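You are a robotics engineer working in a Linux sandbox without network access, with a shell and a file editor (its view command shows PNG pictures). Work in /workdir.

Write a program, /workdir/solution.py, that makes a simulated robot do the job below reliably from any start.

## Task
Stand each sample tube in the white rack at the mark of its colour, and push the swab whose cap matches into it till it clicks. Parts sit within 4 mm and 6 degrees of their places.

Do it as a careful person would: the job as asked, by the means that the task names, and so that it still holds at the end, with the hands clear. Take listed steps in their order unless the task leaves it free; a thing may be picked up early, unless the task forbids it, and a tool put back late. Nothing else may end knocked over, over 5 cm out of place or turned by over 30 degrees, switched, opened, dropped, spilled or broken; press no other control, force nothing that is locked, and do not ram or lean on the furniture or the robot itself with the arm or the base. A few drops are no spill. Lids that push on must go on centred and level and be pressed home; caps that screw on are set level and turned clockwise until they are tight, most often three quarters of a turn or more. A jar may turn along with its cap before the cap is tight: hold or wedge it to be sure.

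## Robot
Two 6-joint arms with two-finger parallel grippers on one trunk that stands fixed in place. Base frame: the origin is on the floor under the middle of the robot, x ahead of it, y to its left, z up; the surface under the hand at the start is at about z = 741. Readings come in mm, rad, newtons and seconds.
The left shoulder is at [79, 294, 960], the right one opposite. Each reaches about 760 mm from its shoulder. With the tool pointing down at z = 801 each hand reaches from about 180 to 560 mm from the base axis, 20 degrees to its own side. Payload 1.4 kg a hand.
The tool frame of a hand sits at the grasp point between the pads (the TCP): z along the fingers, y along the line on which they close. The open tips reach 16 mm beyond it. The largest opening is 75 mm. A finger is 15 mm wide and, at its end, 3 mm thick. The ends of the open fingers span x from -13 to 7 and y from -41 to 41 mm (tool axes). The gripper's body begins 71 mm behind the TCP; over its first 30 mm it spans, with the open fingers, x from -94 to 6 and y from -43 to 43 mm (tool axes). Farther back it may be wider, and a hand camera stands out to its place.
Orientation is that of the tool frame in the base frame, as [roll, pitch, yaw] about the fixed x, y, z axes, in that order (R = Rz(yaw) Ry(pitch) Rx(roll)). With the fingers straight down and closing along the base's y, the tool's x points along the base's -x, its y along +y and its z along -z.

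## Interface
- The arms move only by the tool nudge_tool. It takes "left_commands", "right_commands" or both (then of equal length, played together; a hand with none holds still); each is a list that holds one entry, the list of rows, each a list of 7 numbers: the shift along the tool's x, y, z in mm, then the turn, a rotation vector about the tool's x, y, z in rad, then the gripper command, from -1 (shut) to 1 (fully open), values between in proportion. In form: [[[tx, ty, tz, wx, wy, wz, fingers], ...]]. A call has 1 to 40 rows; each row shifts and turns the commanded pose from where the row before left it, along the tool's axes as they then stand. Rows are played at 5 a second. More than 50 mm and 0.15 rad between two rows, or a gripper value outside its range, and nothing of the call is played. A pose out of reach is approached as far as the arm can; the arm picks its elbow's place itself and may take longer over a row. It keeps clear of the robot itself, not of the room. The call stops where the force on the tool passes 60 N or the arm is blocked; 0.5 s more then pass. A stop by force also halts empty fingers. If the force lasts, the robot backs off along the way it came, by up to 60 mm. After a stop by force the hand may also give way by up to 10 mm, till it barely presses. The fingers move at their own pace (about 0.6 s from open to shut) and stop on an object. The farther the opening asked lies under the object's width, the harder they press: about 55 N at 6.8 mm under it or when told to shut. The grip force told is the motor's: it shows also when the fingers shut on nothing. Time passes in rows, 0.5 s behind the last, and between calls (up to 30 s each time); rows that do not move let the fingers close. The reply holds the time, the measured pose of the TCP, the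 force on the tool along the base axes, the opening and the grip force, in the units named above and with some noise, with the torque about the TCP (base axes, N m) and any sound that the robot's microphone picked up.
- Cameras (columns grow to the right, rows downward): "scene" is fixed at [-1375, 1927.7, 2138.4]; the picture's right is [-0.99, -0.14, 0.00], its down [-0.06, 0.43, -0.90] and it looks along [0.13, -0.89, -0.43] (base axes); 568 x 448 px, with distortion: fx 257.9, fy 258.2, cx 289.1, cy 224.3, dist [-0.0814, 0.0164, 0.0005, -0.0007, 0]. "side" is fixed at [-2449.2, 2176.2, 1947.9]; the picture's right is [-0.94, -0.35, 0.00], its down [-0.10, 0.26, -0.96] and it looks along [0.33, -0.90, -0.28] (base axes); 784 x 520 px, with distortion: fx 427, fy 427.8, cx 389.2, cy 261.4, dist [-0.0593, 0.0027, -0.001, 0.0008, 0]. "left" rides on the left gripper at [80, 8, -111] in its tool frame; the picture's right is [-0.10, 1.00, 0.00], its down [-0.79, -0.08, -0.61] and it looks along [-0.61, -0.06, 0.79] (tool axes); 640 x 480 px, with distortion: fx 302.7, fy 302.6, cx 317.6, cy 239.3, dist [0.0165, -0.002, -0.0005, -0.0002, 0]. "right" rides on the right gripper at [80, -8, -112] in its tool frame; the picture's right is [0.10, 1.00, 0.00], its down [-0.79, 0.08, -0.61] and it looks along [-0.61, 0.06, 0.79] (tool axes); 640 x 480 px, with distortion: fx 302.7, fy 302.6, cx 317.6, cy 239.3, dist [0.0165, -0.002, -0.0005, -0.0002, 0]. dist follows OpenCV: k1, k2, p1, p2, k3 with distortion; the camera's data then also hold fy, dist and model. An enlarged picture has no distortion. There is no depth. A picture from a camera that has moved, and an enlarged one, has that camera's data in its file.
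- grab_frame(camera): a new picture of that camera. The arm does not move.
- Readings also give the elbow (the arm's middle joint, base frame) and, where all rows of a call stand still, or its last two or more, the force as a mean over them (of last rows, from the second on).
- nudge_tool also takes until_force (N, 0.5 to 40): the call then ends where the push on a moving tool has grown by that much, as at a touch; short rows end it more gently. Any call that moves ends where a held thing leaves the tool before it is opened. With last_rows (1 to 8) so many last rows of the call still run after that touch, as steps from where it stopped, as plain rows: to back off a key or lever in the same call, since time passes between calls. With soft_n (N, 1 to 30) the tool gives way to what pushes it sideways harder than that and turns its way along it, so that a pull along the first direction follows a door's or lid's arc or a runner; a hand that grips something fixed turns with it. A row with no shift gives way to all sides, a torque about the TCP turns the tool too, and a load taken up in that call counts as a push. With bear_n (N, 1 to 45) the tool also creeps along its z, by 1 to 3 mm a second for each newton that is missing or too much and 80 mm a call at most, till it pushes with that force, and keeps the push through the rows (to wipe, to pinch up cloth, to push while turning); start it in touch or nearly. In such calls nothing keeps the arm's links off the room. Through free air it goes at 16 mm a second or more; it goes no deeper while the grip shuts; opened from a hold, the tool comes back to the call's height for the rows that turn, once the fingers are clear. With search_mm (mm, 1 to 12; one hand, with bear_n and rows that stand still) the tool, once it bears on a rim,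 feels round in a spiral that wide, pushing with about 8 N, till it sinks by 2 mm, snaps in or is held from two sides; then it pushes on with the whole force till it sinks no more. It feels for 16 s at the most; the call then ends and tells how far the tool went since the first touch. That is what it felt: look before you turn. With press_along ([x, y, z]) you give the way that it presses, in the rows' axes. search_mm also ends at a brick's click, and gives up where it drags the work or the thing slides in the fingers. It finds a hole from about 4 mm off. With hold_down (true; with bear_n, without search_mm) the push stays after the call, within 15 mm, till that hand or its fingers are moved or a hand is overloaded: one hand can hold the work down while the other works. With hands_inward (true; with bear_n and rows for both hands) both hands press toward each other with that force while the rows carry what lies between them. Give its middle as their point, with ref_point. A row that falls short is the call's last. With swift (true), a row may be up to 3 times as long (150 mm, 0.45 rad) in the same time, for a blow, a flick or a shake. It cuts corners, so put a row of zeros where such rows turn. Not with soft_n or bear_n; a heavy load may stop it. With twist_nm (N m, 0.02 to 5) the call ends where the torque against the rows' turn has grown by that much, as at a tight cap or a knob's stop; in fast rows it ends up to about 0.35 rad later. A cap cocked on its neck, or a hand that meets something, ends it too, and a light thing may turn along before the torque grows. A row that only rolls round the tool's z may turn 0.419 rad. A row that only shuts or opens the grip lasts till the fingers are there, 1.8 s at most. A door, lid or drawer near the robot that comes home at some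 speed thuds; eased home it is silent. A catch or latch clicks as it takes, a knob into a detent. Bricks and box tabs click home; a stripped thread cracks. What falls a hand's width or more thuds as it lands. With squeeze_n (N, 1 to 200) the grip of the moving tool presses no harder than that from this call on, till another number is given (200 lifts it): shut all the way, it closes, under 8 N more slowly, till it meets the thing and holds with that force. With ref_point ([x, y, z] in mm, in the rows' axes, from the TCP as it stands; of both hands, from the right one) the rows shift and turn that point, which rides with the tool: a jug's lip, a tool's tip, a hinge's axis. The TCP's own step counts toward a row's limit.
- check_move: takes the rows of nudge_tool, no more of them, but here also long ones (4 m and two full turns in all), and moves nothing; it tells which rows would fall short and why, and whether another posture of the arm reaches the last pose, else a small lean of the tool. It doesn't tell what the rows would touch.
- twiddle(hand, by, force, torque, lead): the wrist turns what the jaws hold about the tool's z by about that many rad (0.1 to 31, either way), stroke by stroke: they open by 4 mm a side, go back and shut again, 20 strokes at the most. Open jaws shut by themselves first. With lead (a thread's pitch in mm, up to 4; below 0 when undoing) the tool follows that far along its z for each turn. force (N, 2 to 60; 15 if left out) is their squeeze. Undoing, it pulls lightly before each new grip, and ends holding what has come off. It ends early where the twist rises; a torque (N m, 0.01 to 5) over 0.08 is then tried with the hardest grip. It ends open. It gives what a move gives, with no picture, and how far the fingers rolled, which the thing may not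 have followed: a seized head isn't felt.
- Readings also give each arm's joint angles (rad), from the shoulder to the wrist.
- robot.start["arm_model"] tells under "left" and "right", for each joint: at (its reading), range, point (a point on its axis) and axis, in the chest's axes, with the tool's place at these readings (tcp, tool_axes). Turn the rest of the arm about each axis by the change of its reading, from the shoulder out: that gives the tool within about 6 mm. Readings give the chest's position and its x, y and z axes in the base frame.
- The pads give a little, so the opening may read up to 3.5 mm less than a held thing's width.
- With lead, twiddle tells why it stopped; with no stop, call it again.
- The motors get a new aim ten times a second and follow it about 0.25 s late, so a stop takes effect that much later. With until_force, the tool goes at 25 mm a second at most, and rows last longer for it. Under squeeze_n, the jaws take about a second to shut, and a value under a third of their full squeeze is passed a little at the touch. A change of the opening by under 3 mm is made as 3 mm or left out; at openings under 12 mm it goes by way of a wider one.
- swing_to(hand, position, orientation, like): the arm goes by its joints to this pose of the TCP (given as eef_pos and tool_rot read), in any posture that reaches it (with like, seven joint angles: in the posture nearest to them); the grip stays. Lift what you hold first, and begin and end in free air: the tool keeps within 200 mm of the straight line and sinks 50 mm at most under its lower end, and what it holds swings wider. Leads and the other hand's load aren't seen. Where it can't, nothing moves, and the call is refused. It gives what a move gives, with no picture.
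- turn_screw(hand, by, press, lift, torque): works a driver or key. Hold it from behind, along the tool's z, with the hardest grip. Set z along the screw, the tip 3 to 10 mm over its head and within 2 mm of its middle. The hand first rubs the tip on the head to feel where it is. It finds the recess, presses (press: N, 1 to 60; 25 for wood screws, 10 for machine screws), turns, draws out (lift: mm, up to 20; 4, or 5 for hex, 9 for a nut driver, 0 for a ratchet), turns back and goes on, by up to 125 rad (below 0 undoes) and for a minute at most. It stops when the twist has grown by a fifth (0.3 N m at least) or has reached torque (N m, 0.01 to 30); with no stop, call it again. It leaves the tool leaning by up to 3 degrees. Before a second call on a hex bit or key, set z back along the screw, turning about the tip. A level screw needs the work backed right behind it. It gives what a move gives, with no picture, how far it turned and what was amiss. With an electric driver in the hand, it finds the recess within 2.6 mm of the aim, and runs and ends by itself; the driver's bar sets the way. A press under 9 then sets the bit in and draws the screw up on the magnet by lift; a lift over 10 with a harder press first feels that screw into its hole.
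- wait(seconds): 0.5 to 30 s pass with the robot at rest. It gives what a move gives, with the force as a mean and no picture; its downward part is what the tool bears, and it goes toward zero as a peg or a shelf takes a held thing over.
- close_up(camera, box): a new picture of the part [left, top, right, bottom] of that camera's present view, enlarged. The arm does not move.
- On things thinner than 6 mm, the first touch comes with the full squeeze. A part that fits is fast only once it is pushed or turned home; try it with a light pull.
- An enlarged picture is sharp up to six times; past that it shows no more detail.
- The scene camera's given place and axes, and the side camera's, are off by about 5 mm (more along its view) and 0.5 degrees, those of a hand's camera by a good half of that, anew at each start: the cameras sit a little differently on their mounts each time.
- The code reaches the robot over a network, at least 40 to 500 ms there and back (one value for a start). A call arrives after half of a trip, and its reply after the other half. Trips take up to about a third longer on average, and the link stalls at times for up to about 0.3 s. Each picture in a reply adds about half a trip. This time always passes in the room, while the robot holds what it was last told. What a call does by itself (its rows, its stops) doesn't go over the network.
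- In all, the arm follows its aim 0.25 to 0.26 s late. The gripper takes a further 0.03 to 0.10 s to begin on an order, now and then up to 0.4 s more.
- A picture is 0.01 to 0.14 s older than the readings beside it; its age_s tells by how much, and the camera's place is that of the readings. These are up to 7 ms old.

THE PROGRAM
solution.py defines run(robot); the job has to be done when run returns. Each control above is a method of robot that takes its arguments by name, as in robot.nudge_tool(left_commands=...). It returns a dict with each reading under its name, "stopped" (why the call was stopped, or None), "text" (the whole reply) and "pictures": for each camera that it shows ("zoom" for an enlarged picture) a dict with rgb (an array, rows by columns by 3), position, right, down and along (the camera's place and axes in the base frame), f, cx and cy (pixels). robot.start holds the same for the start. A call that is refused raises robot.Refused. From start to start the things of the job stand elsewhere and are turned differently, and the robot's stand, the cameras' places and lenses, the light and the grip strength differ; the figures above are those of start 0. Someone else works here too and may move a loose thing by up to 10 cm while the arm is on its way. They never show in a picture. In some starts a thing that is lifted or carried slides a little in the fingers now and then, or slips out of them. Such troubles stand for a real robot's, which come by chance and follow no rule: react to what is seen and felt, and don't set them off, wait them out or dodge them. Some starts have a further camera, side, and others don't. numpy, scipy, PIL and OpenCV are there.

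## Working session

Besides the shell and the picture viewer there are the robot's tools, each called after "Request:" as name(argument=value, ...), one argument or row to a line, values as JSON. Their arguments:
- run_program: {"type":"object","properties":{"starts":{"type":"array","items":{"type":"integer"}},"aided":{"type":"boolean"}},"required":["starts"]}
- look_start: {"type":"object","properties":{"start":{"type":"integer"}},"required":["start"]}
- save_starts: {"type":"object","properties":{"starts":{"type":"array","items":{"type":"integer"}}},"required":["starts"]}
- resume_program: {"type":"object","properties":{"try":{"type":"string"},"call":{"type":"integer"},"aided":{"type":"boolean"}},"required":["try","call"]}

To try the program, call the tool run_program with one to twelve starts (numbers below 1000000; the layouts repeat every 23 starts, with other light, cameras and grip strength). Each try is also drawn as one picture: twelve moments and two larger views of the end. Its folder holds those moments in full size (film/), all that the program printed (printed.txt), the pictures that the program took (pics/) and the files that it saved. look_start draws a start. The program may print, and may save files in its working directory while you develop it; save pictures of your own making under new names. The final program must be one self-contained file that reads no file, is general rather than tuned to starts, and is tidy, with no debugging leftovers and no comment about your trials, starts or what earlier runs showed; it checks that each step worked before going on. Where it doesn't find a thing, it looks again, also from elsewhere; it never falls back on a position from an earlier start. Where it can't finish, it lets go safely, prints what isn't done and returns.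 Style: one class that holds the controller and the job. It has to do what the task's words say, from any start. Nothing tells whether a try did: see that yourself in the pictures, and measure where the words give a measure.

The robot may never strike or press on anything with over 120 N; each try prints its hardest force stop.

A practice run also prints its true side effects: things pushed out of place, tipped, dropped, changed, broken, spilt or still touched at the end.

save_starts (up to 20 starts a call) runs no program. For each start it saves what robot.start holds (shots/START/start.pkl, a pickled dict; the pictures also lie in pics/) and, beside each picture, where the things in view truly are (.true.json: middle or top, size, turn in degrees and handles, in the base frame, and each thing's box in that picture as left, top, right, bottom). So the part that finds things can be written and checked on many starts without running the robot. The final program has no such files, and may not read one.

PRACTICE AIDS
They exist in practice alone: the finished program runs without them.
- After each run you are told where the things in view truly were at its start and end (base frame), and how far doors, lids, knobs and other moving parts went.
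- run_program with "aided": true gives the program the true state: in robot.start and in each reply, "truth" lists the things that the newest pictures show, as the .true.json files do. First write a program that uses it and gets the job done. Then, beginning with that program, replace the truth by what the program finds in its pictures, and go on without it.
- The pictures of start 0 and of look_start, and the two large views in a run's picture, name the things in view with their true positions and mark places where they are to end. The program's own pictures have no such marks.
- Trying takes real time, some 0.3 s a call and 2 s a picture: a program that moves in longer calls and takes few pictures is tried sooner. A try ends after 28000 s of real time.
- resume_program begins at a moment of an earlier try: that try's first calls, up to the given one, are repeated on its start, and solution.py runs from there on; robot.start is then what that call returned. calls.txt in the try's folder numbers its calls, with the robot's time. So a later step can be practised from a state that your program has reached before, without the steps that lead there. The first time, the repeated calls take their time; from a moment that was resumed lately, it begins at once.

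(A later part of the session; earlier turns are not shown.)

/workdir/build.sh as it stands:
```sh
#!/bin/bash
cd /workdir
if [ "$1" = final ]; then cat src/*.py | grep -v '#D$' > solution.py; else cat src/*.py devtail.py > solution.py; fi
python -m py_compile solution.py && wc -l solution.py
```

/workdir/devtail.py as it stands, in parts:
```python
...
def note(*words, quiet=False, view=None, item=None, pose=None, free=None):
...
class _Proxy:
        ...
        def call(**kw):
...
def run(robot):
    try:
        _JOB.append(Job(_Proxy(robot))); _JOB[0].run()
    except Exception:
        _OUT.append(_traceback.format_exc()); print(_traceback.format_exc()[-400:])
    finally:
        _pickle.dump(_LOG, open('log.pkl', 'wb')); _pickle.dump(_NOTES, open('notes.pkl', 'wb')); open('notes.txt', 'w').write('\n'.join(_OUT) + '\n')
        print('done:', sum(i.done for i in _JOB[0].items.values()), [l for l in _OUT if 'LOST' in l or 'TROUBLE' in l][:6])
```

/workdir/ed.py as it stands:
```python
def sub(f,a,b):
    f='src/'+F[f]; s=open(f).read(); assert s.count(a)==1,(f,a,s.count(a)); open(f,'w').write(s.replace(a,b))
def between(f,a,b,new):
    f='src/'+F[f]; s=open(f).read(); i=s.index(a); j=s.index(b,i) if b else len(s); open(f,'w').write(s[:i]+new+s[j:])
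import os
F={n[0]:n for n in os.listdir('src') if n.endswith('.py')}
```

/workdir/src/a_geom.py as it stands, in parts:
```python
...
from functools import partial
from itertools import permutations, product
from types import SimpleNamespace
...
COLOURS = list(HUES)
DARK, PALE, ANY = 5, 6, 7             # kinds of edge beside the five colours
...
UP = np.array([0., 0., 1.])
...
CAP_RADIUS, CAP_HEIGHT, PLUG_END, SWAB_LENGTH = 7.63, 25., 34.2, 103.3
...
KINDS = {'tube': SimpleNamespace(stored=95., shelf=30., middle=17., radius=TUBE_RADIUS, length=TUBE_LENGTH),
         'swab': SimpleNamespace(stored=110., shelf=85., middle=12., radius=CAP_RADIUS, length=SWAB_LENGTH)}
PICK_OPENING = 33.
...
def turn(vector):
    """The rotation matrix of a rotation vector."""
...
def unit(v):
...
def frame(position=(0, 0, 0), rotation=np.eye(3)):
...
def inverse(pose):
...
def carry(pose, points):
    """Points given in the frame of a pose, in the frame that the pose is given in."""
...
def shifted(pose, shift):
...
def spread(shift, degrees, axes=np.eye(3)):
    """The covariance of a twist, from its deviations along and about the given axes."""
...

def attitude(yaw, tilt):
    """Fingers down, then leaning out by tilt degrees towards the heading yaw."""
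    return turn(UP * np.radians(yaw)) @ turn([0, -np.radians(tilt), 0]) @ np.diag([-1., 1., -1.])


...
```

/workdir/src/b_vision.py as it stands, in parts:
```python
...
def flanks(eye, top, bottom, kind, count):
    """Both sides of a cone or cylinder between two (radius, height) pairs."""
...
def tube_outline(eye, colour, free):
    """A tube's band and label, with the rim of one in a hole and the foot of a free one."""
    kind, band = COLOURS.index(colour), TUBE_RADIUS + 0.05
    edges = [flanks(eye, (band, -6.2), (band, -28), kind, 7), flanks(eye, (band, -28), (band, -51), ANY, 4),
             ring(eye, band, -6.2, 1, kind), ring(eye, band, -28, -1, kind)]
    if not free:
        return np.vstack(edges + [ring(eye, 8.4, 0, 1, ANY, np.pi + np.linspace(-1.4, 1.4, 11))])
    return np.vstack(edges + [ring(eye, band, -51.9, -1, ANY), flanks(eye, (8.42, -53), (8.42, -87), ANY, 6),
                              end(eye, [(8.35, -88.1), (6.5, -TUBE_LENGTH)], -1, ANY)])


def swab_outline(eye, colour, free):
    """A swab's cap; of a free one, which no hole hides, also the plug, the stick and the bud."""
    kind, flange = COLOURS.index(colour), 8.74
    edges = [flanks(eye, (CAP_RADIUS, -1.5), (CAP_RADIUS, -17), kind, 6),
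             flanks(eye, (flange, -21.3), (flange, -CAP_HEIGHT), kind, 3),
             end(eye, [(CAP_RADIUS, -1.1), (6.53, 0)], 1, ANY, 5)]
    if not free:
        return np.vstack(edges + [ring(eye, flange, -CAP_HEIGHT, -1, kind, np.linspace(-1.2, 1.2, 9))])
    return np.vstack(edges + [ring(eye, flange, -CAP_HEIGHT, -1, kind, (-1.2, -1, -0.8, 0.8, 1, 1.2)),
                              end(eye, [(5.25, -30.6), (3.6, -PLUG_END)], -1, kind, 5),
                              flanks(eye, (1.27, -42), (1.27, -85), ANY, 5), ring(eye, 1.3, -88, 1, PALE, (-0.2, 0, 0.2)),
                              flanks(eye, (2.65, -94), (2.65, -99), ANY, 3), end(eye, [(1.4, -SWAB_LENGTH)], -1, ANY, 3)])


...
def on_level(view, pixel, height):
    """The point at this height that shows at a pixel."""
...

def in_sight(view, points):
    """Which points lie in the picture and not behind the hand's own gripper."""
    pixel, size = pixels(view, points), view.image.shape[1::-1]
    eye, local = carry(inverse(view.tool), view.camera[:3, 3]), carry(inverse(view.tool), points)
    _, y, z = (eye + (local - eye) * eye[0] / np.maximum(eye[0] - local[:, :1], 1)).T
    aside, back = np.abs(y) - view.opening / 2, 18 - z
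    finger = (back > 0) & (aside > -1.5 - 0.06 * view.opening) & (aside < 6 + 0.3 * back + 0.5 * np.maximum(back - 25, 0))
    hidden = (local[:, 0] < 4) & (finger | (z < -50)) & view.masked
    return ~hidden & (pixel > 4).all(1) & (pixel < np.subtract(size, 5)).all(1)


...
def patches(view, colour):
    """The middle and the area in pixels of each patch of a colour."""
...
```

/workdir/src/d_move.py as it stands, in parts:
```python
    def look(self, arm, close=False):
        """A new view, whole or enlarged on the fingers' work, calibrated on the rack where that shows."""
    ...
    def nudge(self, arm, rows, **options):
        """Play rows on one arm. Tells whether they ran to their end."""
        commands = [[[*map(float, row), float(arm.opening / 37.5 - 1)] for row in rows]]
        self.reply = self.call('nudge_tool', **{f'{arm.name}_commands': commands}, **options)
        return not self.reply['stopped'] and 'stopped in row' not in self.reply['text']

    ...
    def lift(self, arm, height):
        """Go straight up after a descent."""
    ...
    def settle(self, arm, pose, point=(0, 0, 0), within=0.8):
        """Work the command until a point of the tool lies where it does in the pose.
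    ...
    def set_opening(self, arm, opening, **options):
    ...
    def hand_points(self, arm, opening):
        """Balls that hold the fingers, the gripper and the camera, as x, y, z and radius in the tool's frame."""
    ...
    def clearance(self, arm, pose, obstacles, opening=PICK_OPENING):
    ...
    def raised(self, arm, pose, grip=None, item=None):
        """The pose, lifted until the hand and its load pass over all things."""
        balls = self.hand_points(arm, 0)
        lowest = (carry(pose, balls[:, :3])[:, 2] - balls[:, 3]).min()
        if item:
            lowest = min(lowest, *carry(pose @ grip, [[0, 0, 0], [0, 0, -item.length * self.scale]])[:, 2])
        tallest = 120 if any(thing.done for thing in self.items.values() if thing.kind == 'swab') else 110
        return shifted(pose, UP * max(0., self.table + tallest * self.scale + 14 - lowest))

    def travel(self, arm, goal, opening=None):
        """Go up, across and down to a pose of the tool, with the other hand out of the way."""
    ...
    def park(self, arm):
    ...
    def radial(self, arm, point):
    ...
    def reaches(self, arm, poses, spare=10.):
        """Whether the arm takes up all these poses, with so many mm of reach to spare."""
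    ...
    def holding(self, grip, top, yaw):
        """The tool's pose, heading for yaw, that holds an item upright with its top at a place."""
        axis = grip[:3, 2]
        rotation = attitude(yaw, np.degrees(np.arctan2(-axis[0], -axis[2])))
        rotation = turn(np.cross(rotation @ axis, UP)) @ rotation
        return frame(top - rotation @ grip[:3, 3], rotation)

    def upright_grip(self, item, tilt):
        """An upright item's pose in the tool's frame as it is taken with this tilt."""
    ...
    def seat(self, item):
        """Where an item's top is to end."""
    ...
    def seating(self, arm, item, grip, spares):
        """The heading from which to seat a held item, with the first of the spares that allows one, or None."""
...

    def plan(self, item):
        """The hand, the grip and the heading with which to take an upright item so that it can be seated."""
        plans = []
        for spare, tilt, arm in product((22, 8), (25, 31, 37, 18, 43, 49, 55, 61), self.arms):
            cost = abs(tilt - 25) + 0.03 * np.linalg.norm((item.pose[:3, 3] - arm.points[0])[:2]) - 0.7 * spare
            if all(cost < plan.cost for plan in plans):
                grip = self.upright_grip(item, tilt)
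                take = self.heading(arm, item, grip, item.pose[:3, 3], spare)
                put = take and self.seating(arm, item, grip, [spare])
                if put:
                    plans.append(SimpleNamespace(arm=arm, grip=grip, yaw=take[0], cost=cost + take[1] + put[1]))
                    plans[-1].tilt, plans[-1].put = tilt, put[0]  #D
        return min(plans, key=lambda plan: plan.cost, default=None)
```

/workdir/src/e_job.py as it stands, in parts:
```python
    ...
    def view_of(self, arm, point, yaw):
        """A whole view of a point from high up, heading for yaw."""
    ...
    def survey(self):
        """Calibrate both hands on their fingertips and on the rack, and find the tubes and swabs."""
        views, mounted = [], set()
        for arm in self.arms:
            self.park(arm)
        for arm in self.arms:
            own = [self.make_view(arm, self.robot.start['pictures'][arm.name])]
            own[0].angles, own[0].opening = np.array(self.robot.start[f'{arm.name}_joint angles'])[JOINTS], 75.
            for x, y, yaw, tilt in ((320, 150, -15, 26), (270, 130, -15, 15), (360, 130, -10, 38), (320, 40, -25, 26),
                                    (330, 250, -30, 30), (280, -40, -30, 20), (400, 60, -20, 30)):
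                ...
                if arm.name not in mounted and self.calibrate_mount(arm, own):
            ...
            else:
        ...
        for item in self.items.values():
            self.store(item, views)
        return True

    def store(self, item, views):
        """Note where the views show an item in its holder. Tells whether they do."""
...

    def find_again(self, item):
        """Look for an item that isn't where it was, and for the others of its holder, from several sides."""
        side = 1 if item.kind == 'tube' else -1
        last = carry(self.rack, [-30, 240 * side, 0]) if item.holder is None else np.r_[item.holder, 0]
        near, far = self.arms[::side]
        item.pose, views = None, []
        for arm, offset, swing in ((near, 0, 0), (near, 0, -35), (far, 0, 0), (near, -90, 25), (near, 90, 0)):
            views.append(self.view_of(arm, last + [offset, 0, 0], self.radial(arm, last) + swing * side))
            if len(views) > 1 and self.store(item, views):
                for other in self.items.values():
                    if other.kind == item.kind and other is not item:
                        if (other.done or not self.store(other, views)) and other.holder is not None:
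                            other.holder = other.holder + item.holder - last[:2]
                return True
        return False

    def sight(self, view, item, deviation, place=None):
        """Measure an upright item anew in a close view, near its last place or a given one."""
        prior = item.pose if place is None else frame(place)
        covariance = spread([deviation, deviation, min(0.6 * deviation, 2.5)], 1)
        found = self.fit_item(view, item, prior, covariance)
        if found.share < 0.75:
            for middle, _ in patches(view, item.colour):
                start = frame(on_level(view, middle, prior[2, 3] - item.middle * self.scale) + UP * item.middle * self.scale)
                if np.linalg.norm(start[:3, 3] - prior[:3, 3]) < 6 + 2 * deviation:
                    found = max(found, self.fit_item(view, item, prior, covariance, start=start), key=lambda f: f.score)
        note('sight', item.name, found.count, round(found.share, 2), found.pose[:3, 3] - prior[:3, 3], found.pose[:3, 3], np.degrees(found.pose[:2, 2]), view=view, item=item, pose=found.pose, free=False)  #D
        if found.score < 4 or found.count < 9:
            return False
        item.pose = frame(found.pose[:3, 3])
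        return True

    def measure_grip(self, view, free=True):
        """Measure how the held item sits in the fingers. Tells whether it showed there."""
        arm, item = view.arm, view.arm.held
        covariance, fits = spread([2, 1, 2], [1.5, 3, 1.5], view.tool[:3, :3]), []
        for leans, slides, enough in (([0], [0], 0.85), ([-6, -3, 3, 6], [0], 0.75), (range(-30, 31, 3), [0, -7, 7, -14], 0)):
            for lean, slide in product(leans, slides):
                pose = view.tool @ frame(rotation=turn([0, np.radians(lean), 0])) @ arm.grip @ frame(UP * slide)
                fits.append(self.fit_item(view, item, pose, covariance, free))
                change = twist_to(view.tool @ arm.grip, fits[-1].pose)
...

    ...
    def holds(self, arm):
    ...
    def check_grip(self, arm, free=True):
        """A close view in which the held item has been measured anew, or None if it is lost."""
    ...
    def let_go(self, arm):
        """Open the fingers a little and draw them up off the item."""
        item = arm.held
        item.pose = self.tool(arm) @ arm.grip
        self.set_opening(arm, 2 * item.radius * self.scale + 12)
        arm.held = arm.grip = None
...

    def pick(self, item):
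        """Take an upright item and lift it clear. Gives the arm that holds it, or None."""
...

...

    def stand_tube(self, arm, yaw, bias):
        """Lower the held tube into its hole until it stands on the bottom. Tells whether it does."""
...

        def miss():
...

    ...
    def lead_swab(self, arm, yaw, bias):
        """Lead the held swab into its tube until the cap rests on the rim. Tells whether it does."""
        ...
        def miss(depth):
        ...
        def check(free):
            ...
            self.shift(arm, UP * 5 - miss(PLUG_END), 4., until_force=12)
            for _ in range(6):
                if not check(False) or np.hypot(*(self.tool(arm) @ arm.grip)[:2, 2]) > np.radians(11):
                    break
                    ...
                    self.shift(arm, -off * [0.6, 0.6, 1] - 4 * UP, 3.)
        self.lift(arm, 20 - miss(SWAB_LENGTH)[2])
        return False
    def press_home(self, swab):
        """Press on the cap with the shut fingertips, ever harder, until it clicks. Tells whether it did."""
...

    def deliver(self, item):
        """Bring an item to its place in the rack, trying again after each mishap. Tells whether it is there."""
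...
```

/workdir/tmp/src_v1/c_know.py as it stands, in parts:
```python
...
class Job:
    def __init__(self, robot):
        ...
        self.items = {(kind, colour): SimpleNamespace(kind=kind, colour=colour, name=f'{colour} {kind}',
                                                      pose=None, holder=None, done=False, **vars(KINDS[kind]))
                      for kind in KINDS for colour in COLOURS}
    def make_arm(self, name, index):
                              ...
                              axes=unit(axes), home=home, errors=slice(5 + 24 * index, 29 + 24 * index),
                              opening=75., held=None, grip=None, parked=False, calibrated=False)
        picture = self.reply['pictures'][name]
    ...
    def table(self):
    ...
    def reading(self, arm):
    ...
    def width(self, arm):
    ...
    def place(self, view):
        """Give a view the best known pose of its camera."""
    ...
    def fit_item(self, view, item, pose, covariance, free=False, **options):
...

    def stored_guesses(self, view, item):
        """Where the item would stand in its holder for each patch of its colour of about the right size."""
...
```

```bash
cd /workdir && cp -r src tmp/src_v2 && python - <<'EOF'
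from ed import *
sub('b',"kind, flange = COLOURS.index(colour), 8.74","kind, flange = COLOURS.index(colour), 8.64")
sub('b',"flanks(eye, (band, -28), (band, -51), ANY, 4)","flanks(eye, (8.5, -32), (8.5, -52), ANY, 4)")
sub('a','''def attitude(yaw, tilt):''','''def aligned(rotation, axis):
    """The rotation, turned by the least that lays its z along an axis."""
    spin = np.cross(rotation[:, 2], axis)
    return turn(unit(spin) * np.arctan2(np.linalg.norm(spin), rotation[:, 2] @ axis)) @ rotation


def upright(pose, degrees=8):
    return pose[2, 2] > np.cos(np.radians(degrees))


def attitude(yaw, tilt):''')
sub('b','''def in_sight(view, points):''','''def crossing(first, pixel, second, other):
    """The point between the rays of two views' pixels where they pass closest, and their distance there."""
    eyes = np.array([first.camera[:3, 3], second.camera[:3, 3]])
    rays = unit([on_level(first, pixel, 0), on_level(second, other, 0)] - eyes)
    points = eyes + rays * np.linalg.lstsq(rays.T * [1, -1], eyes[1] - eyes[0], rcond=None)[0][:, None]
    return points.mean(0), np.linalg.norm(points[0] - points[1])


def in_sight(view, points):''')
sub('c',"pose=None, holder=None, done=False,","pose=None, holder=None, last=None, missed=[], seated=False,\n                                                      clicked=False,")
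between('c',"    def stored_guesses(",None,'''    def sized(self, view, spot, area):
        """Whether a patch of so many pixels has about the size of a band or a cap at this spot on the table."""
        size = area * (carry(inverse(view.camera), spot)[2] / view.focal[0] / self.scale) ** 2
        return 120 < size < 1100 and np.hypot(*spot[:2]) < 850 and -6 < spot[2] - self.table < 130

    def stored_guesses(self, item, views):
        """Fits of the item, standing in its holder, to each patch of its colour."""
        for view in views:
            for middle, area in patches(self.place(view), item.colour):
                spot = on_level(view, middle, self.table + (item.stored - item.middle) * self.scale)
                if self.sized(view, spot, area):
                    guess = frame(spot + UP * item.middle * self.scale)
                    yield self.fit_item(view, item, guess, spread([6, 6, 2], 1), reaches=(6, 3, 1.5, 1))

    def stray_guesses(self, item, views):
        """Fits of the item, standing, leaning or lying, to each patch that the newest view shares with another."""
        newest, spots = views[-1], []
        for other in views[:-1]:
            for (a, area), (b, other_area) in product(patches(newest, item.colour), patches(other, item.colour)):
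                spot, gap = crossing(newest, a, other, b)
                if (gap < 8 and self.sized(newest, spot, area) and self.sized(other, spot, other_area)
                        and all(np.linalg.norm(spot - known) > 10 for known, _ in spots)):
                    spots.append((spot, newest if area > other_area else other))
        for spot, view in spots:
            height = spot[2] - self.table - item.radius * self.scale
            steep = np.arcsin(np.clip(height / (item.length - item.middle) / self.scale, 0, 1))
            rises = [0.] if height < 7 else [0., steep, 0.5 * steep, np.pi / 2]
            spot = spot - UP * height * (height < 7)
            guesses = [frame(spot, turn(UP * yaw) @ turn([0, np.pi / 2 - rise, 0])) @ frame(UP * item.middle * self.scale)
                       for rise in rises for yaw in np.arange(0, 2 * np.pi, 0.26 / (np.cos(rise) + 0.01))]
            yield max((self.fit_item(view, item, guess, spread([4, 4, 2], [3, 3, 10]), not upright(guess), reaches=(5, 2.5, 1.5, 1))
                       for guess in guesses), key=lambda found: found.score)

    def evidence(self, item, pose, views):
        """How strongly the views speak for a pose of an item; less so where a close look has missed it."""
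        if any(other is not item and other.pose is not None and other.colour == item.colour
               and np.linalg.norm((other.pose - pose)[:3, 3]) < 20 for other in self.items.values()):
            return 0.
        fits = [self.fit_item(view, item, pose, spread([3, 3, 1.5], 1 if upright(pose) else 2), not upright(pose), reaches=(4, 2, 1))
                for view in views]
        misses = sum(np.linalg.norm(pose[:3, 3] - place) < 15 for place in item.missed)
        return sum(found.count * max(found.share - 0.5, 0) for found in fits) / (1 + misses)

    def locate(self, item, views, guesses, least):
        """Give an item the pose of the guess that the views bear out best. Tells whether one is good enough."""
        rated = [(self.evidence(item, guess.pose, views), guess.pose) for guess in guesses if guess.share > 0.5]
        evidence, pose = max(rated, key=lambda pair: pair[0], default=(0, None))
        note('store', item.name, round(evidence), pose is not None and (pose[:3, 3], pose[:3, 2]), len(rated))  #D
        if evidence > least:
            item.pose = frame(pose[:3, 3]) if upright(pose) else pose
        return evidence > least
''')
sub('d',"any(thing.done for thing","any(thing.seated for thing")
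sub('d','''        rotation = turn(np.cross(rotation @ axis, UP)) @ rotation
''','''        rotation = aligned(rotation @ grip[:3, :3], UP) @ grip[:3, :3].T
''')
between('d',"    def plan(",None,'''    def plan_upright(self, item):
        """The hand, the grip and the tool's pose with which to take an upright item so that it can be seated."""
        plans = []
        for spare, tilt, arm in product((22, 8, -10), (25, 31, 37, 18, 43, 49, 55, 61), self.arms):
            cost = abs(tilt - 25) + 0.03 * np.linalg.norm((item.pose[:3, 3] - arm.points[0])[:2]) + 0.05 * (22 - spare) ** 2
            if all(cost < plan.cost for plan in plans):
                grip = self.upright_grip(item, tilt)
                take = self.heading(arm, item, grip, item.pose[:3, 3], spare)
                put = take and self.seating(arm, item, grip, [spare])
                if put:
                    plans.append(SimpleNamespace(arm=arm, grip=grip, tool=self.holding(grip, item.pose[:3, 3], take[0]),
                                                 cost=cost + take[1] + put[1], via=None))
                    plans[-1].tilt, plans[-1].put = tilt, put[0]  #D
        return min(plans, key=lambda plan: plan.cost, default=None)

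    def low_grasps(self, item, pose, tilts, arms, gap):
        """The ways to hold a fallen item by its upper end between the fingertips, so far clear of all else."""
        leaflet = [[*carry(self.rack, [x, y, 0])[:2], 30, self.table + x - 80]
                   for x in range(110, 300, 40) for y in range(-120, 121, 40)]
        obstacles = np.vstack([self.obstacles(item), leaflet])
        level = unit(np.cross(UP, pose[:3, 2]))
        pose = frame(pose[:3, 3], np.c_[np.cross(level, pose[:3, 2]), level, pose[:3, 2]])
        for spin, tilt, arm in product((0, 180, 15, -15, 45, -45, 90, -90, 135, -135), tilts, arms):
            grip = frame([-2.5, 0, 10], attitude(0, tilt).T) @ frame(UP * (item.middle - 4))
            tool, balls = pose @ frame(rotation=turn(UP * np.radians(spin))) @ inverse(grip), self.hand_points(arm, PICK_OPENING)
            if (tool[2, 2] < -0.5 and (carry(tool, balls[:, :3])[:, 2] - balls[:, 3]).min() > self.table - 2.5
                    and self.clearance(arm, tool, obstacles) > gap and self.reaches(arm, [shifted(tool, UP * 60), tool], 5)):
                yield SimpleNamespace(arm=arm, grip=grip, tool=tool, via=None)

    def plan_fallen(self, item):
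        """How to take a fallen item: so that it can be seated, or else so that it can be laid down more handily."""
        def direct(pose, gap):
            return next((plan for plan in self.low_grasps(item, pose, (31, 43, 55, 61), self.arms, gap)
                         if self.seating(plan.arm, item, plan.grip, [8])), None)

        for gap in (2, -2, -6):
            plan = direct(item.pose, gap)
            if plan:
                return plan
            for plan in self.low_grasps(item, item.pose, (90, 105, 75, 120, 61, 135), self.arms, gap):
                for x, y, yaw in product((330, 280, 380), (0, -70, 70, -140, 140), (-70, 70, -100, 100, -35, 35, 0)):
                    plan.via = frame([x, y, self.table + item.radius * self.scale], turn(UP * np.radians(yaw)) @ turn([0, np.pi / 2, 0]))
                    tool, obstacles = plan.via @ inverse(plan.grip), self.obstacles(item)
                    along = carry(plan.via, np.outer(np.linspace(0, -item.length, 5), UP))[:, None, :2]
                    if ((np.linalg.norm(along - obstacles[:, :2], axis=2) - obstacles[:, 2]).min() > 30
                            and self.clearance(plan.arm, tool, obstacles) > 10
                            and self.reaches(plan.arm, [shifted(tool, UP * 60), tool]) and direct(plan.via, 15)):
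                        return plan
        return None

''')
sub('e',"""            self.store(item, views)
        return True
""","""            if self.locate(item, views, self.stored_guesses(item, views), 4):
                item.holder = item.last = item.pose[:2, 3]
        return True
""")
between('e',"    def store(","    def measure_grip(",'''    def find_again(self, item):
        """Look for an item from ever more places. If it has moved with its holder, find the others in that, too."""
        side = 1 if item.kind == 'tube' else -1
        last = np.r_[carry(self.rack, [-30, 240 * side, 0])[:2] if item.last is None else item.last, 0]
        views, near = [], self.arms[int(last[1] < 0)]
        stands = [(near, last + [0, 50, 0], 10), (near, last - [0, 50, 0], -25 * near.side)]
        stands += [(self.arms[y < 0], np.array([x, y, 0.]), 0) for x, y in
                   sorted(product((330, 500), (-260, -90, 90, 260)), key=lambda spot: np.linalg.norm(spot - last[:2]))]
        for arm, point, swing in stands:
            views.append(self.view_of(arm, point, self.radial(arm, point) + swing))
            guesses = chain(self.stored_guesses(item, views[-2:]), self.stray_guesses(item, views))
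            if len(views) > 1 and self.locate(item, views, guesses, 17 - len(views)):
                break
        else:
            return False
        item.last = item.pose[:2, 3]
        if upright(item.pose):
            for other in self.items.values():
                if other.kind == item.kind and not other.seated and self.locate(other, views, self.stored_guesses(other, views), 8):
                    other.holder = other.last = other.pose[:2, 3]
        return True

    def sight(self, view, item, deviation, place=None):
        """Measure an item anew in a close view, near its last pose or upright at a place. Tells whether it showed."""
        prior = item.pose if place is None else frame(place)
        fallen, middle = not upright(prior), carry(prior, -UP * item.middle * self.scale)
        covariance = spread([deviation, deviation, min(0.6 * deviation, 2.5)], [2, 2, 5] if fallen else 1)
        found = self.fit_item(view, item, prior, covariance, fallen)
        if found.share < 0.75:
            for pixel, _ in patches(view, item.colour):
                shift = on_level(view, pixel, middle[2]) - middle
                if np.linalg.norm(shift) < 6 + 2 * deviation:
                    other = self.fit_item(view, item, prior, covariance, fallen, start=shifted(prior, shift))
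                    found = max(found, other, key=lambda fitted: fitted.score)
        note('sight', item.name, found.count, round(found.share, 2), found.pose[:3, 3] - prior[:3, 3], found.pose[:3, 3], np.degrees(found.pose[:2, 2]), view=view, item=item, pose=found.pose, free=fallen)  #D
        if found.score < 4 or found.count < 9:
            return False
        item.pose = found.pose if fallen else frame(found.pose[:3, 3])
        return True

''')
between('e',"    def pick(","    def stand_tube(",'''    def set_down(self, arm, pose):
        """Lower the held item into a pose, or until it touches something, and let go of it."""
        tool = pose @ inverse(arm.grip)
        self.travel(arm, self.raised(arm, tool, arm.grip, arm.held) if upright(pose) else shifted(tool, UP * 30))
        self.settle(arm, shifted(tool, UP * (self.tool(arm) - tool)[2, 3]), within=1.5)
        self.shift(arm, UP * (tool - self.tool(arm))[2, 3], 4., until_force=10)
        self.let_go(arm)

    def pick(self, item, plan):
        """Take an item as planned and lift it clear. Tells whether the hand holds it."""
        arm, planned = plan.arm, (plan.tool @ plan.grip)[:3, :3]
        note('PICK', item.name, arm.name, round(np.degrees(np.arccos(-plan.grip[2, 2]))), plan.via is not None and (plan.via[:3, 3], plan.via[:3, 2]), round(getattr(plan, 'put', 0)))  #D

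        def over(height):
            return frame(item.pose[:3, 3] + UP * height, aligned(planned, item.pose[:3, 2])) @ inverse(plan.grip)

        self.travel(arm, over(42), PICK_OPENING)
        if not self.sight(self.look(arm, True), item, 8):
            note('TROUBLE not there', item.name)  #D
            item.missed.append(item.pose[:3, 3])
            item.pose = None
            return False
        self.settle(arm, over(36), within=1.5)
        self.shift(arm, (over(2) - self.tool(arm))[:3, 3], 5., until_force=14)
        if self.tool(arm)[2, 3] > over(9)[2, 3] or not self.sight(self.look(arm, True), item, 1.5):
            note('TROUBLE at grasp', item.name)  #D
            self.lift(arm, 40)
            return False
        self.settle(arm, over(0))
        arm.held, arm.grip, arm.source = item, inverse(self.tool(arm)) @ item.pose, item.pose
        self.set_opening(arm, 0., squeeze_n=30 if item.kind == 'tube' else 50)
        if not self.holds(arm):
            note('TROUBLE no hold', item.name, self.width(arm))  #D
            self.let_go(arm)
            return False
        arm.grip[1, 3], item.pose = 0., None
        self.lift(arm, (self.raised(arm, self.tool(arm), arm.grip, item) - self.tool(arm))[2, 3] if upright(arm.source) else 60)
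        return True

''')
sub('e',"    def stand_tube(self, arm, yaw, bias):","    def stand_tube(self, arm, yaw):")
between('e',"            for _ in range(6):\n                if not check(False) or","        self.lift(arm, 20 - miss(SWAB_LENGTH)[2])",'''            for aside in (0, 0, -2, 2, -3.5, 3.5):
                if not check(False) or not upright(self.tool(arm) @ arm.grip, 11):
                    break
                self.settle(arm, shifted(self.tool(arm), aside * back + UP * 3 - miss(PLUG_END)))
                self.shift(arm, UP * (-1.5 - miss(CAP_HEIGHT)[2]), 3.)
                inside = check(False) and miss(CAP_HEIGHT)[2] < 4 and np.linalg.norm(miss(CAP_HEIGHT)[:2]) < 5
                note('plug', miss(CAP_HEIGHT), np.degrees((self.tool(arm) @ arm.grip)[:2, 2]), self.reply[f'{arm.name}_ft_force'])  #D
                if inside or self.clicked:
                    self.let_go(arm)
                    return self.sight(self.look(arm, True), swab, 2, self.seat(swab)) or self.clicked
                note('TROUBLE plug')  #D
                self.lift(arm, 13)
''')
between('e',"    def deliver(",None,'''    def at_seat(self, item):
        return upright(item.pose) and np.linalg.norm((item.pose[:3, 3] - self.seat(item)) * [0.6, 0.6, 1]) < 5

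    def deliver(self, item):
        """Bring an item to its place in the rack, trying again after each mishap. Tells whether it is there."""
        arm, self.clicked = self.arms[0], False
        for bias in (0, 0, -2, 2) * 3:
            if arm.held and not self.holds(arm):
                note('LOST', item.name, self.width(arm))  #D
                arm.held = arm.grip = None
            if not arm.held:
                if item.pose is None and not self.find_again(item):
                    return False
                if self.at_seat(item):
                    return True
                plan = self.plan_upright(item) if upright(item.pose) else self.plan_fallen(item)
                if plan is None:
                    note('TROUBLE no plan', item.name)  #D
                    item.missed.append(item.pose[:3, 3])
                    item.pose = None
                    continue
                arm = plan.arm
                if not self.pick(item, plan):
                    continue
                if plan.via is not None and self.holds(arm):
                    self.set_down(arm, frame(plan.via[:3, 3], aligned((plan.via @ inverse(plan.grip) @ arm.grip)[:3, :3], plan.via[:3, 2])))
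                    continue
            self.check_grip(arm)
            heading = self.holds(arm) and self.seating(arm, item, arm.grip, (15, 5, -5, -20))
            if heading:
                if self.stand_tube(arm, heading[0]) if item.kind == 'tube' else self.lead_swab(arm, heading[0], bias):
                    return True
                item.pose = None
            elif self.holds(arm):
                self.set_down(arm, arm.source)
            note('TROUBLE finish', item.name, bool(heading))  #D
        if arm.held:
            self.set_down(arm, arm.source)
        return False

    def work(self):
        """All tubes, then all swabs, each kind from the near end of its holder on; then the clicks."""
        for kind, arm in zip(KINDS, self.arms):
            items = [item for item in self.items.values() if item.kind == kind]
            items.sort(key=lambda item: np.inf if item.pose is None else np.linalg.norm(item.pose[:3, 3] - arm.points[0]))
            for item in items:
                if kind == 'tube' or self.items['tube', item.colour].seated:
                    item.seated = self.deliver(item)
                    item.clicked = self.clicked
        for colour in self.order:
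            swab = self.items['swab', colour]
            if swab.seated and not swab.clicked:
                swab.clicked = any(self.press_home(swab) for _ in range(3))

    def run(self):
        try:
            if self.survey():
                self.work()
        except self.robot.Refused as refusal:
            print(f'A move was refused: {refusal}')
        for arm in self.arms:
            if arm.held:
                self.set_down(arm, arm.source)
            self.park(arm)
        for item in self.items.values():
            if not item.seated:
                print(f'Not done: the {item.name} is not in its place.')
            elif item.kind == 'swab' and not item.clicked:
                print(f'Not done: the {item.name} is in its tube but has not clicked.')


def run(robot):
    Job(robot).run()
''')
sub('d',"""        return not self.reply['stopped'] and""","""        if arm.held and held:
            arm.held.last = self.reading(arm)[:2, 3]
        return not self.reply['stopped'] and""")
sub('d',"""        self.reply = self.call('nudge_tool',""","""        held = arm.held and self.holds(arm)
        self.reply = self.call('nudge_tool',""")
sub('c',"held=None, grip=None,","held=None, grip=None, source=None,")
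sub('a',"from itertools import permutations","from itertools import chain, permutations")
sub('e',"        item.pose = self.tool(arm) @ arm.grip\n        self.set_opening","        item.pose = self.tool(arm) @ arm.grip if self.holds(arm) else None\n        self.set_opening")
EOF
sed -i "s/sum(i.done for i in _JOB\[0\].items.values()), \[l for/sum(i.seated and (i.kind == 'tube' or i.clicked) for i in _JOB[0].items.values()), [l[:50] for/" devtail.py; ./build.sh
```

```text
1193 solution.py
```

Request:
run_program(
  starts=[55,56,57,69,70,71],
)

```text
start 55: the program ran to its end; ended at 625 s after 392 calls; force stops 0; side effects: none; picture: runs/014_start55/film.png
truly, at the start (base frame, mm): red banded tube middle [390.0, 357.0, 783.0], turned -84.0 degrees; yellow banded tube middle [271.0, 345.0, 783.0], turned -84.0 degrees; green banded tube middle [430.0, 361.0, 783.0], turned -84.0 degrees; blue banded tube middle [310.0, 349.0, 783.0], turned -84.0 degrees; purple banded tube middle [350.0, 353.0, 783.0], turned -84.0 degrees; red capped swab middle [348.0, -91.0, 791.0], turned -79.0 degrees; yellow capped swab middle [466.0, -68.0, 791.0], turned -79.0 degrees; green capped swab middle [388.0, -83.0, 791.0], turned -79.0 degrees; blue capped swab middle [309.0, -99.0, 791.0], turned -79.0 degrees; purple capped swab middle [427.0, -75.0, 791.0], turned -79.0 degrees; grey tube block middle [350.0, 353.0, 749.0], turned -84.0 degrees; teal swab middle [398.0, 522.0, 751.0], turned 5.0 degrees; teal swab middle [396.0, 545.0, 751.0], turned 5.0 degrees; label card middle [250.0, 596.0, 765.0], turned -85.0 degrees; oil stained swab middle [394.0, 569.0, 750.0], turned 5.0 degrees; label block middle [265.0, 597.0, 750.0], turned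 -85.0 degrees
truly, at the end (base frame, mm): red banded tube middle [394.0, 202.0, 784.0], turned -97.0 degrees; yellow banded tube middle [398.0, 159.0, 784.0], turned -97.0 degrees; green banded tube middle [400.0, 117.0, 784.0], turned -100.0 degrees; blue banded tube middle [404.0, 74.0, 784.0], turned -100.0 degrees; purple banded tube middle [408.0, 31.0, 784.0], turned -102.0 degrees; red capped swab middle [393.0, 202.0, 801.0], turned -34.0 degrees; yellow capped swab middle [398.0, 159.0, 801.0], turned -77.0 degrees; green capped swab middle [401.0, 117.0, 801.0], turned -37.0 degrees; blue capped swab middle [404.0, 74.0, 801.0], turned -98.0 degrees; purple capped swab middle [408.0, 31.0, 801.0], turned -97.0 degrees; grey tube block middle [356.0, 354.0, 749.0], turned -84.0 degrees; teal swab middle [398.0, 522.0, 751.0], turned 5.0 degrees; label card middle [250.0, 596.0, 765.0], turned -85.0 degrees; teal swab middle [396.0, 545.0, 751.0], turned 5.0 degrees; label block middle [265.0, 597.0, 750.0], turned -85.0 degrees; swab stand middle [388.0, -83.0, 776.0], turned -78.0 degrees
done: 10 []

start 56: the program ran to its end; ended at 663 s after 416 calls; force stops 0; side effects: none; picture: runs/014_start56/film.png
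truly, at the start (base frame, mm): red banded tube middle [396.0, 303.0, 781.0], turned -61.0 degrees; yellow banded tube middle [287.0, 243.0, 781.0], turned -61.0 degrees; green banded tube middle [432.0, 322.0, 781.0], turned -61.0 degrees; blue banded tube middle [323.0, 263.0, 781.0], turned -61.0 degrees; purple banded tube middle [359.0, 283.0, 781.0], turned -61.0 degrees; red capped swab middle [379.0, -130.0, 790.0], turned -100.0 degrees; yellow capped swab middle [500.0, -152.0, 790.0], turned -100.0 degrees; green capped swab middle [419.0, -137.0, 790.0], turned -100.0 degrees; blue capped swab middle [338.0, -122.0, 790.0], turned -100.0 degrees; purple capped swab middle [460.0, -145.0, 790.0], turned -100.0 degrees; grey tube block middle [359.0, 283.0, 747.0], turned -61.0 degrees; swab stand middle [419.0, -137.0, 774.0], turned -100.0 degrees; sample swab leaflet middle [600.0, 182.0, 862.0], turned -89.0 degrees; teal swab middle [447.0, 494.0, 748.0], turned 4.0 degrees; teal swab middle [445.0, 518.0, 748.0], turned 4.0 degrees; label card middle [299.0, 571.0, 763.0], turned -86.0 degrees
truly, at the end (base frame, mm): red banded tube middle [438.0, 177.0, 782.0], turned -70.0 degrees; yellow banded tube middle [440.0, 133.0, 782.0], turned -44.0 degrees; green banded tube middle [443.0, 88.0, 782.0], turned -71.0 degrees; blue banded tube middle [446.0, 45.0, 782.0], turned -56.0 degrees; purple banded tube middle [449.0, 1.0, 782.0], turned -69.0 degrees; red capped swab middle [438.0, 177.0, 800.0], turned -48.0 degrees; yellow capped swab middle [440.0, 133.0, 800.0], turned -98.0 degrees; green capped swab middle [443.0, 88.0, 800.0], turned -108.0 degrees; blue capped swab middle [446.0, 45.0, 800.0], turned -54.0 degrees; purple capped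 swab middle [449.0, 1.0, 800.0], turned -107.0 degrees; grey tube block middle [368.0, 282.0, 747.0], turned -60.0 degrees; label card middle [299.0, 571.0, 763.0], turned -86.0 degrees; swab stand middle [420.0, -137.0, 774.0], turned -100.0 degrees; label block middle [314.0, 571.0, 747.0], turned -86.0 degrees; swab rest middle [442.0, 565.0, 740.0], turned -86.0 degrees; sample swab leaflet middle [600.0, 182.0, 862.0], turned -89.0 degrees
done: 10 ['[326 532s] TROUBLE plug']

start 57: the program ran to its end; ended at 929 s after 550 calls; force stops 0; side effects: none; picture: runs/014_start57/film.png
truly, at the start (base frame, mm): red banded tube middle [387.0, 232.0, 786.0], turned -84.0 degrees; yellow banded tube middle [271.0, 220.0, 786.0], turned -84.0 degrees; green banded tube middle [426.0, 236.0, 786.0], turned -84.0 degrees; blue banded tube middle [310.0, 224.0, 786.0], turned -84.0 degrees; purple banded tube middle [348.0, 228.0, 786.0], turned -84.0 degrees; red capped swab middle [331.0, -264.0, 793.0], turned -57.0 degrees; yellow capped swab middle [428.0, -200.0, 793.0], turned -57.0 degrees; green capped swab middle [363.0, -243.0, 793.0], turned -57.0 degrees; blue capped swab middle [298.0, -286.0, 793.0], turned -57.0 degrees; purple capped swab middle [396.0, -222.0, 793.0], turned -57.0 degrees; grey tube block middle [348.0, 228.0, 753.0], turned -84.0 degrees; swab stand middle [363.0, -243.0, 779.0], turned -57.0 degrees; teal swab middle [458.0, 377.0, 755.0], turned 0.0 degrees; teal swab middle [458.0, 404.0, 755.0], turned 0.0 degrees; oil stained swab middle [458.0, 430.0, 755.0], turned 0.0 degrees; label card middle [316.0, 472.0, 770.0], turned -90.0 degrees
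truly, at the end (base frame, mm): red banded tube middle [428.0, 65.0, 787.0], turned -145.0 degrees; yellow banded tube middle [428.0, 24.0, 787.0], turned -85.0 degrees; green banded tube middle [427.0, -18.0, 786.0], turned -88.0 degrees; blue banded tube middle [427.0, -60.0, 786.0], turned -80.0 degrees; purple banded tube middle [427.0, -102.0, 786.0], turned -85.0 degrees; red capped swab middle [428.0, 65.0, 804.0], turned -54.0 degrees; yellow capped swab middle [373.0, -63.0, 749.0], turned 8.0 degrees; green capped swab middle [427.0, -18.0, 804.0], turned -50.0 degrees; blue capped swab middle [427.0, -60.0, 804.0], turned -47.0 degrees; purple capped swab middle [427.0, -102.0, 804.0], turned -60.0 degrees; swab stand middle [367.0, -241.0, 779.0], turned -57.0 degrees; label card middle [316.0, 472.0, 770.0], turned -90.0 degrees; grey tube block middle [354.0, 226.0, 753.0], turned -83.0 degrees; label block middle [331.0, 472.0, 754.0], turned -90.0 degrees; teal swab middle [458.0, 377.0, 755.0], turned 0.0 degrees; teal swab middle [458.0, 404.0, 755.0], turned 0.0 degrees
Not done: the yellow swab is not in its place.
done: 9 ['[278 476s] TROUBLE finish yellow swab True', '[278 476s] LOST yellow swab 0.0', '[300 520s] TROUBLE at grasp yellow swab', '[301 523s] TROUBLE no plan yellow swab', '[307 534s] TROUBLE no plan yellow swab', '[316 546s] TROUBLE no plan yellow swab']

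start 69: the program ran to its end; ended at 774 s after 517 calls; force stops 7, the hardest at 64 N; side effects: none; picture: runs/014_start69/film.png
truly, at the start (base frame, mm): red banded tube middle [429.0, 282.0, 791.0], turned -128.0 degrees; yellow banded tube middle [329.0, 359.0, 791.0], turned -128.0 degrees; green banded tube middle [463.0, 256.0, 791.0], turned -128.0 degrees; blue banded tube middle [362.0, 334.0, 791.0], turned -128.0 degrees; purple banded tube middle [396.0, 308.0, 791.0], turned -128.0 degrees; red capped swab middle [362.0, -188.0, 800.0], turned -84.0 degrees; yellow capped swab middle [488.0, -176.0, 800.0], turned -84.0 degrees; green capped swab middle [404.0, -184.0, 800.0], turned -84.0 degrees; blue capped swab middle [320.0, -192.0, 800.0], turned -84.0 degrees; purple capped swab middle [446.0, -180.0, 800.0], turned -84.0 degrees; grey tube block middle [396.0, 308.0, 756.0], turned -128.0 degrees; swab stand middle [404.0, -184.0, 783.0], turned -84.0 degrees; teal swab middle [497.0, 455.0, 756.0], turned -5.0 degrees; sample swab leaflet middle [645.0, 119.0, 874.0], turned -85.0 degrees; teal swab middle [499.0, 480.0, 756.0], turned -5.0 degrees; label card middle [363.0, 558.0, 771.0], turned -95.0 degrees
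truly, at the end (base frame, mm): red banded tube middle [441.0, 151.0, 792.0], turned -140.0 degrees; yellow banded tube middle [438.0, 106.0, 792.0], turned -152.0 degrees; green banded tube middle [433.0, 61.0, 792.0], turned -137.0 degrees; blue banded tube middle [430.0, 15.0, 792.0], turned -152.0 degrees; purple banded tube middle [426.0, -30.0, 792.0], turned -146.0 degrees; red capped swab middle [441.0, 151.0, 811.0], turned -80.0 degrees; yellow capped swab middle [438.0, 106.0, 811.0], turned -64.0 degrees; green capped swab middle [433.0, 61.0, 811.0], turned -88.0 degrees; blue capped swab middle [430.0, 15.0, 811.0], turned -87.0 degrees; purple capped swab middle [426.0, -30.0, 811.0], turned -93.0 degrees; grey tube block middle [396.0, 308.0, 756.0], turned -128.0 degrees; swab stand middle [404.0, -184.0, 783.0], turned -84.0 degrees; label card middle [363.0, 558.0, 771.0], turned -95.0 degrees; label block middle [378.0, 557.0, 756.0], turned -95.0 degrees; swab rest middle [503.0, 531.0, 748.0], turned -95.0 degrees; sample swab leaflet middle [645.0, 119.0, 874.0], turned -85.0 degrees
Not done: the red swab is in its tube but has not clicked.
Not done: the green swab is in its tube but has not clicked.
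Not done: the blue swab is in its tube but has not clicked.
done: 7 []

start 70: the program ran to its end; ended at 660 s after 415 calls; force stops 0; side effects: none; picture: runs/014_start70/film.png
truly, at the start (base frame, mm): red banded tube middle [444.0, 229.0, 782.0], turned -112.0 degrees; yellow banded tube middle [333.0, 275.0, 782.0], turned -112.0 degrees; green banded tube middle [482.0, 214.0, 782.0], turned -112.0 degrees; blue banded tube middle [370.0, 260.0, 782.0], turned -112.0 degrees; purple banded tube middle [407.0, 244.0, 782.0], turned -112.0 degrees; red capped swab middle [314.0, -187.0, 790.0], turned -95.0 degrees; yellow capped swab middle [434.0, -198.0, 790.0], turned -95.0 degrees; green capped swab middle [354.0, -190.0, 790.0], turned -95.0 degrees; blue capped swab middle [274.0, -183.0, 790.0], turned -95.0 degrees; purple capped swab middle [394.0, -194.0, 790.0], turned -95.0 degrees; label card middle [344.0, 475.0, 765.0], turned -94.0 degrees; label block middle [359.0, 474.0, 749.0], turned -94.0 degrees; teal swab middle [486.0, 474.0, 750.0], turned -4.0 degrees; teal swab middle [485.0, 451.0, 750.0], turned -4.0 degrees; teal swab middle [488.0, 498.0, 750.0], turned -4.0 degrees; oil stained swab middle [483.0, 427.0, 750.0], turned -4.0 degrees
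truly, at the end (base frame, mm): red banded tube middle [430.0, 66.0, 783.0], turned -109.0 degrees; yellow banded tube middle [427.0, 22.0, 783.0], turned -123.0 degrees; green banded tube middle [424.0, -21.0, 783.0], turned -116.0 degrees; blue banded tube middle [421.0, -64.0, 783.0], turned -123.0 degrees; purple banded tube middle [419.0, -107.0, 783.0], turned -124.0 degrees; red capped swab middle [430.0, 65.0, 801.0], turned -107.0 degrees; yellow capped swab middle [427.0, 22.0, 801.0], turned -105.0 degrees; green capped swab middle [424.0, -21.0, 801.0], turned -109.0 degrees; blue capped swab middle [421.0, -64.0, 801.0], turned -118.0 degrees; purple capped swab middle [419.0, -107.0, 801.0], turned -108.0 degrees; label card middle [344.0, 475.0, 765.0], turned -94.0 degrees; swab stand middle [354.0, -190.0, 775.0], turned -95.0 degrees; label block middle [359.0, 474.0, 749.0], turned -94.0 degrees; grey tube block middle [411.0, 243.0, 749.0], turned -112.0 degrees; teal swab middle [482.0, 404.0, 750.0], turned -4.0 degrees; oil stained swab middle [483.0, 427.0, 750.0], turned -4.0 degrees
done: 10 ['[98 169s] TROUBLE finish purple tube True']

start 71: the program ran to its end; ended at 674 s after 409 calls; force stops 0; side effects: none; picture: runs/014_start71/film.png
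truly, at the start (base frame, mm): red banded tube middle [536.0, 143.0, 793.0], turned -109.0 degrees; yellow banded tube middle [413.0, 185.0, 793.0], turned -109.0 degrees; green banded tube middle [577.0, 129.0, 793.0], turned -109.0 degrees; blue banded tube middle [454.0, 171.0, 793.0], turned -109.0 degrees; purple banded tube middle [495.0, 157.0, 793.0], turned -109.0 degrees; blue capped swab middle [425.0, -249.0, 802.0], turned -100.0 degrees; label card middle [378.0, 430.0, 772.0], turned -91.0 degrees; label block middle [393.0, 430.0, 756.0], turned -91.0 degrees; teal swab middle [521.0, 460.0, 755.0], turned -1.0 degrees; teal swab middle [521.0, 436.0, 755.0], turned -1.0 degrees; teal swab middle [521.0, 483.0, 755.0], turned -1.0 degrees; teal swab middle [520.0, 413.0, 755.0], turned -1.0 degrees; oil stained swab middle [520.0, 389.0, 755.0], turned -1.0 degrees; swab rest middle [520.0, 413.0, 748.0], turned -91.0 degrees; teal swab middle [519.0, 366.0, 755.0], turned -1.0 degrees; teal swab middle [519.0, 342.0, 755.0], turned -1.0 degrees
truly, at the end (base frame, mm): red banded tube middle [483.0, 31.0, 794.0], turned -104.0 degrees; yellow banded tube middle [482.0, -16.0, 794.0], turned -106.0 degrees; green banded tube middle [482.0, -62.0, 794.0], turned -106.0 degrees; blue banded tube middle [481.0, -108.0, 794.0], turned -107.0 degrees; purple banded tube middle [479.0, -155.0, 794.0], turned -117.0 degrees; red capped swab middle [483.0, 31.0, 813.0], turned -99.0 degrees; yellow capped swab middle [482.0, -16.0, 813.0], turned -96.0 degrees; green capped swab middle [482.0, -62.0, 813.0], turned -95.0 degrees; blue capped swab middle [481.0, -108.0, 813.0], turned -100.0 degrees; purple capped swab middle [479.0, -155.0, 813.0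], turned -98.0 degrees; label card middle [378.0, 430.0, 772.0], turned -91.0 degrees; label block middle [393.0, 430.0, 756.0], turned -91.0 degrees; swab stand middle [512.0, -264.0, 785.0], turned -100.0 degrees; swab rest middle [520.0, 413.0, 748.0], turned -91.0 degrees; grey tube block middle [497.0, 156.0, 757.0], turned -109.0 degrees
done: 10 ['[321 544s] TROUBLE plug']
```

```bash
cd /workdir && python stats.py 014; python t27.py 014
```

```text
014_start55 l25 l25 l25 l25 l25 r25 l25 l25 r25 r37 | F 35,30,30,30,25 | ev 3 | dip 1.6 | unsettled 0
     moved 1 240:9
014_start56 l25 l25 l25 l25 l25 l25 l31 r37 r25 r43 | F 15,20,5,10,15 | ev 7 | dip 2.5 | unsettled 3
     low 1 s241:0.49
     moved 1 134:17
014_start57 l25 l25 l25 r43 l25 r25 r25 r25 r25 r90 l25 r25 | F 5,5,5,5 | ev 6 | dip 1.8 | unsettled 7
     reply 390 [1 0s] reply ['head pan, tilt: [-0.166, 1.042]'] None [2 1s] reply ['head pan, tilt: [-0.166, 1.042]'] None [3 4s] reply ['head pan, tilt: [-0.166, 1.042]'] None [4 5s] reply ['head pan, tilt: [-0.166, 1.042]'] None [5 9s] reply ['head pan, tilt: [-0.166, 1.042]'] None [6 10s] reply ['head pan, tilt: [-0.166, 1.042]'] None [8 13s] reply ['head pan, tilt: [-0.166, 1.042]'] None [9 15s] reply ['head pan, tilt: [-0.166, 1.042]'] None
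014_start69 l25 l25 l25 l25 l25 r25 r43 r31 r25 r37 | F 5 | ev 13 | dip 2.3 | unsettled 2
     low 1 s287:0.51
     slide 2 188:6mm/2d 305:2mm/-8d
     reply 7 [329 534s] reply ['stopped in row 2 (left hand): the force on the tool passed its limit at 64 N (the readings  [352 563s] reply ['stopped in row 3 (left hand): the force on the tool passed its limit at 63 N (the readings  [373 589s] reply ['stopped in row 3 (left hand): the force on the tool passed its limit at 61 N (the readings  [419 648s] reply ['stopped in row 2 (left hand): the force on the tool passed its limit at 61 N (the readings  [441 675s] reply ['stopped in row 3 (left hand): the force on the tool passed its limit at 61 N (the readings  [493 740s] reply ['stopped in row 3 (left hand): the force on the tool passed its limit at 61 N (the readings  [513 764s] reply ['stopped in row 2 (left hand): the force on the tool passed its limit at 61 N (the readings 
014_start70 l25 l25 l31 l25 l25 r25 r31 r25 r25 r25 | F 30,20,25,20,30 | ev 8 | dip 2.5 | unsettled 2
     low 1 s308:0.51
014_start71 l31 l43 l49 l25 l37 r25 r37 r25 r25 r37 | F 30,25,20,30,30 | ev 21 | dip 1.6 | unsettled 3
     slide 2 62:4mm/-4d 91:4mm/-4d
55 plug fwd [1.6 3.5 1.9 1.2 1.8] z [ 0.1 -1.4 -0.1  0.1  0.1] lean [-1.9 -0.3 -0.4 -1.6 -3.3] | tube [ -1.    0.8 -31.9]
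56 plug fwd [ 2.6  2.4  1.4  3.2 -0.2] z [-1.3 -0.3  0.4 -1.3  3.3] lean [-0.7 -1.1 -3.2 -2.4  0.5] | tube [  0.    0.2 -33.3]
57 plug fwd [2.9 0.1 2.9 0.1] z [-0.8  1.7 -1.3  1.6] lean [-0.1 -3.1 -0.5 -1.8] | tube [ -0.1   0.1 -31.6]
69 plug fwd [ 2.2 -1.   1.4  1.3  1.7] z [-0.1  3.6  0.6 -1.3  1. ] lean [ 0.   2.4 -0.7 -0.3 -5.4] | tube [ -0.8   0.4 -33.8]
70 plug fwd [ 2.   2.5  0.7  1.3 -0.4] z [ 0.3  0.4  1.6 -0.1  1.6] lean [-1.7 -2.1 -2.4 -0.5  0.8] | tube [  0.   -0.4 -21.3]
71 plug fwd [1.8 1.2 2.3 1.8 1.1] z [-0.9  0.5 -0.8 -0.4  1.9] lean [-0.  -0.9 -0.6  0.4  2.1] | tube [ -0.4  -0.3 -35. ]
```

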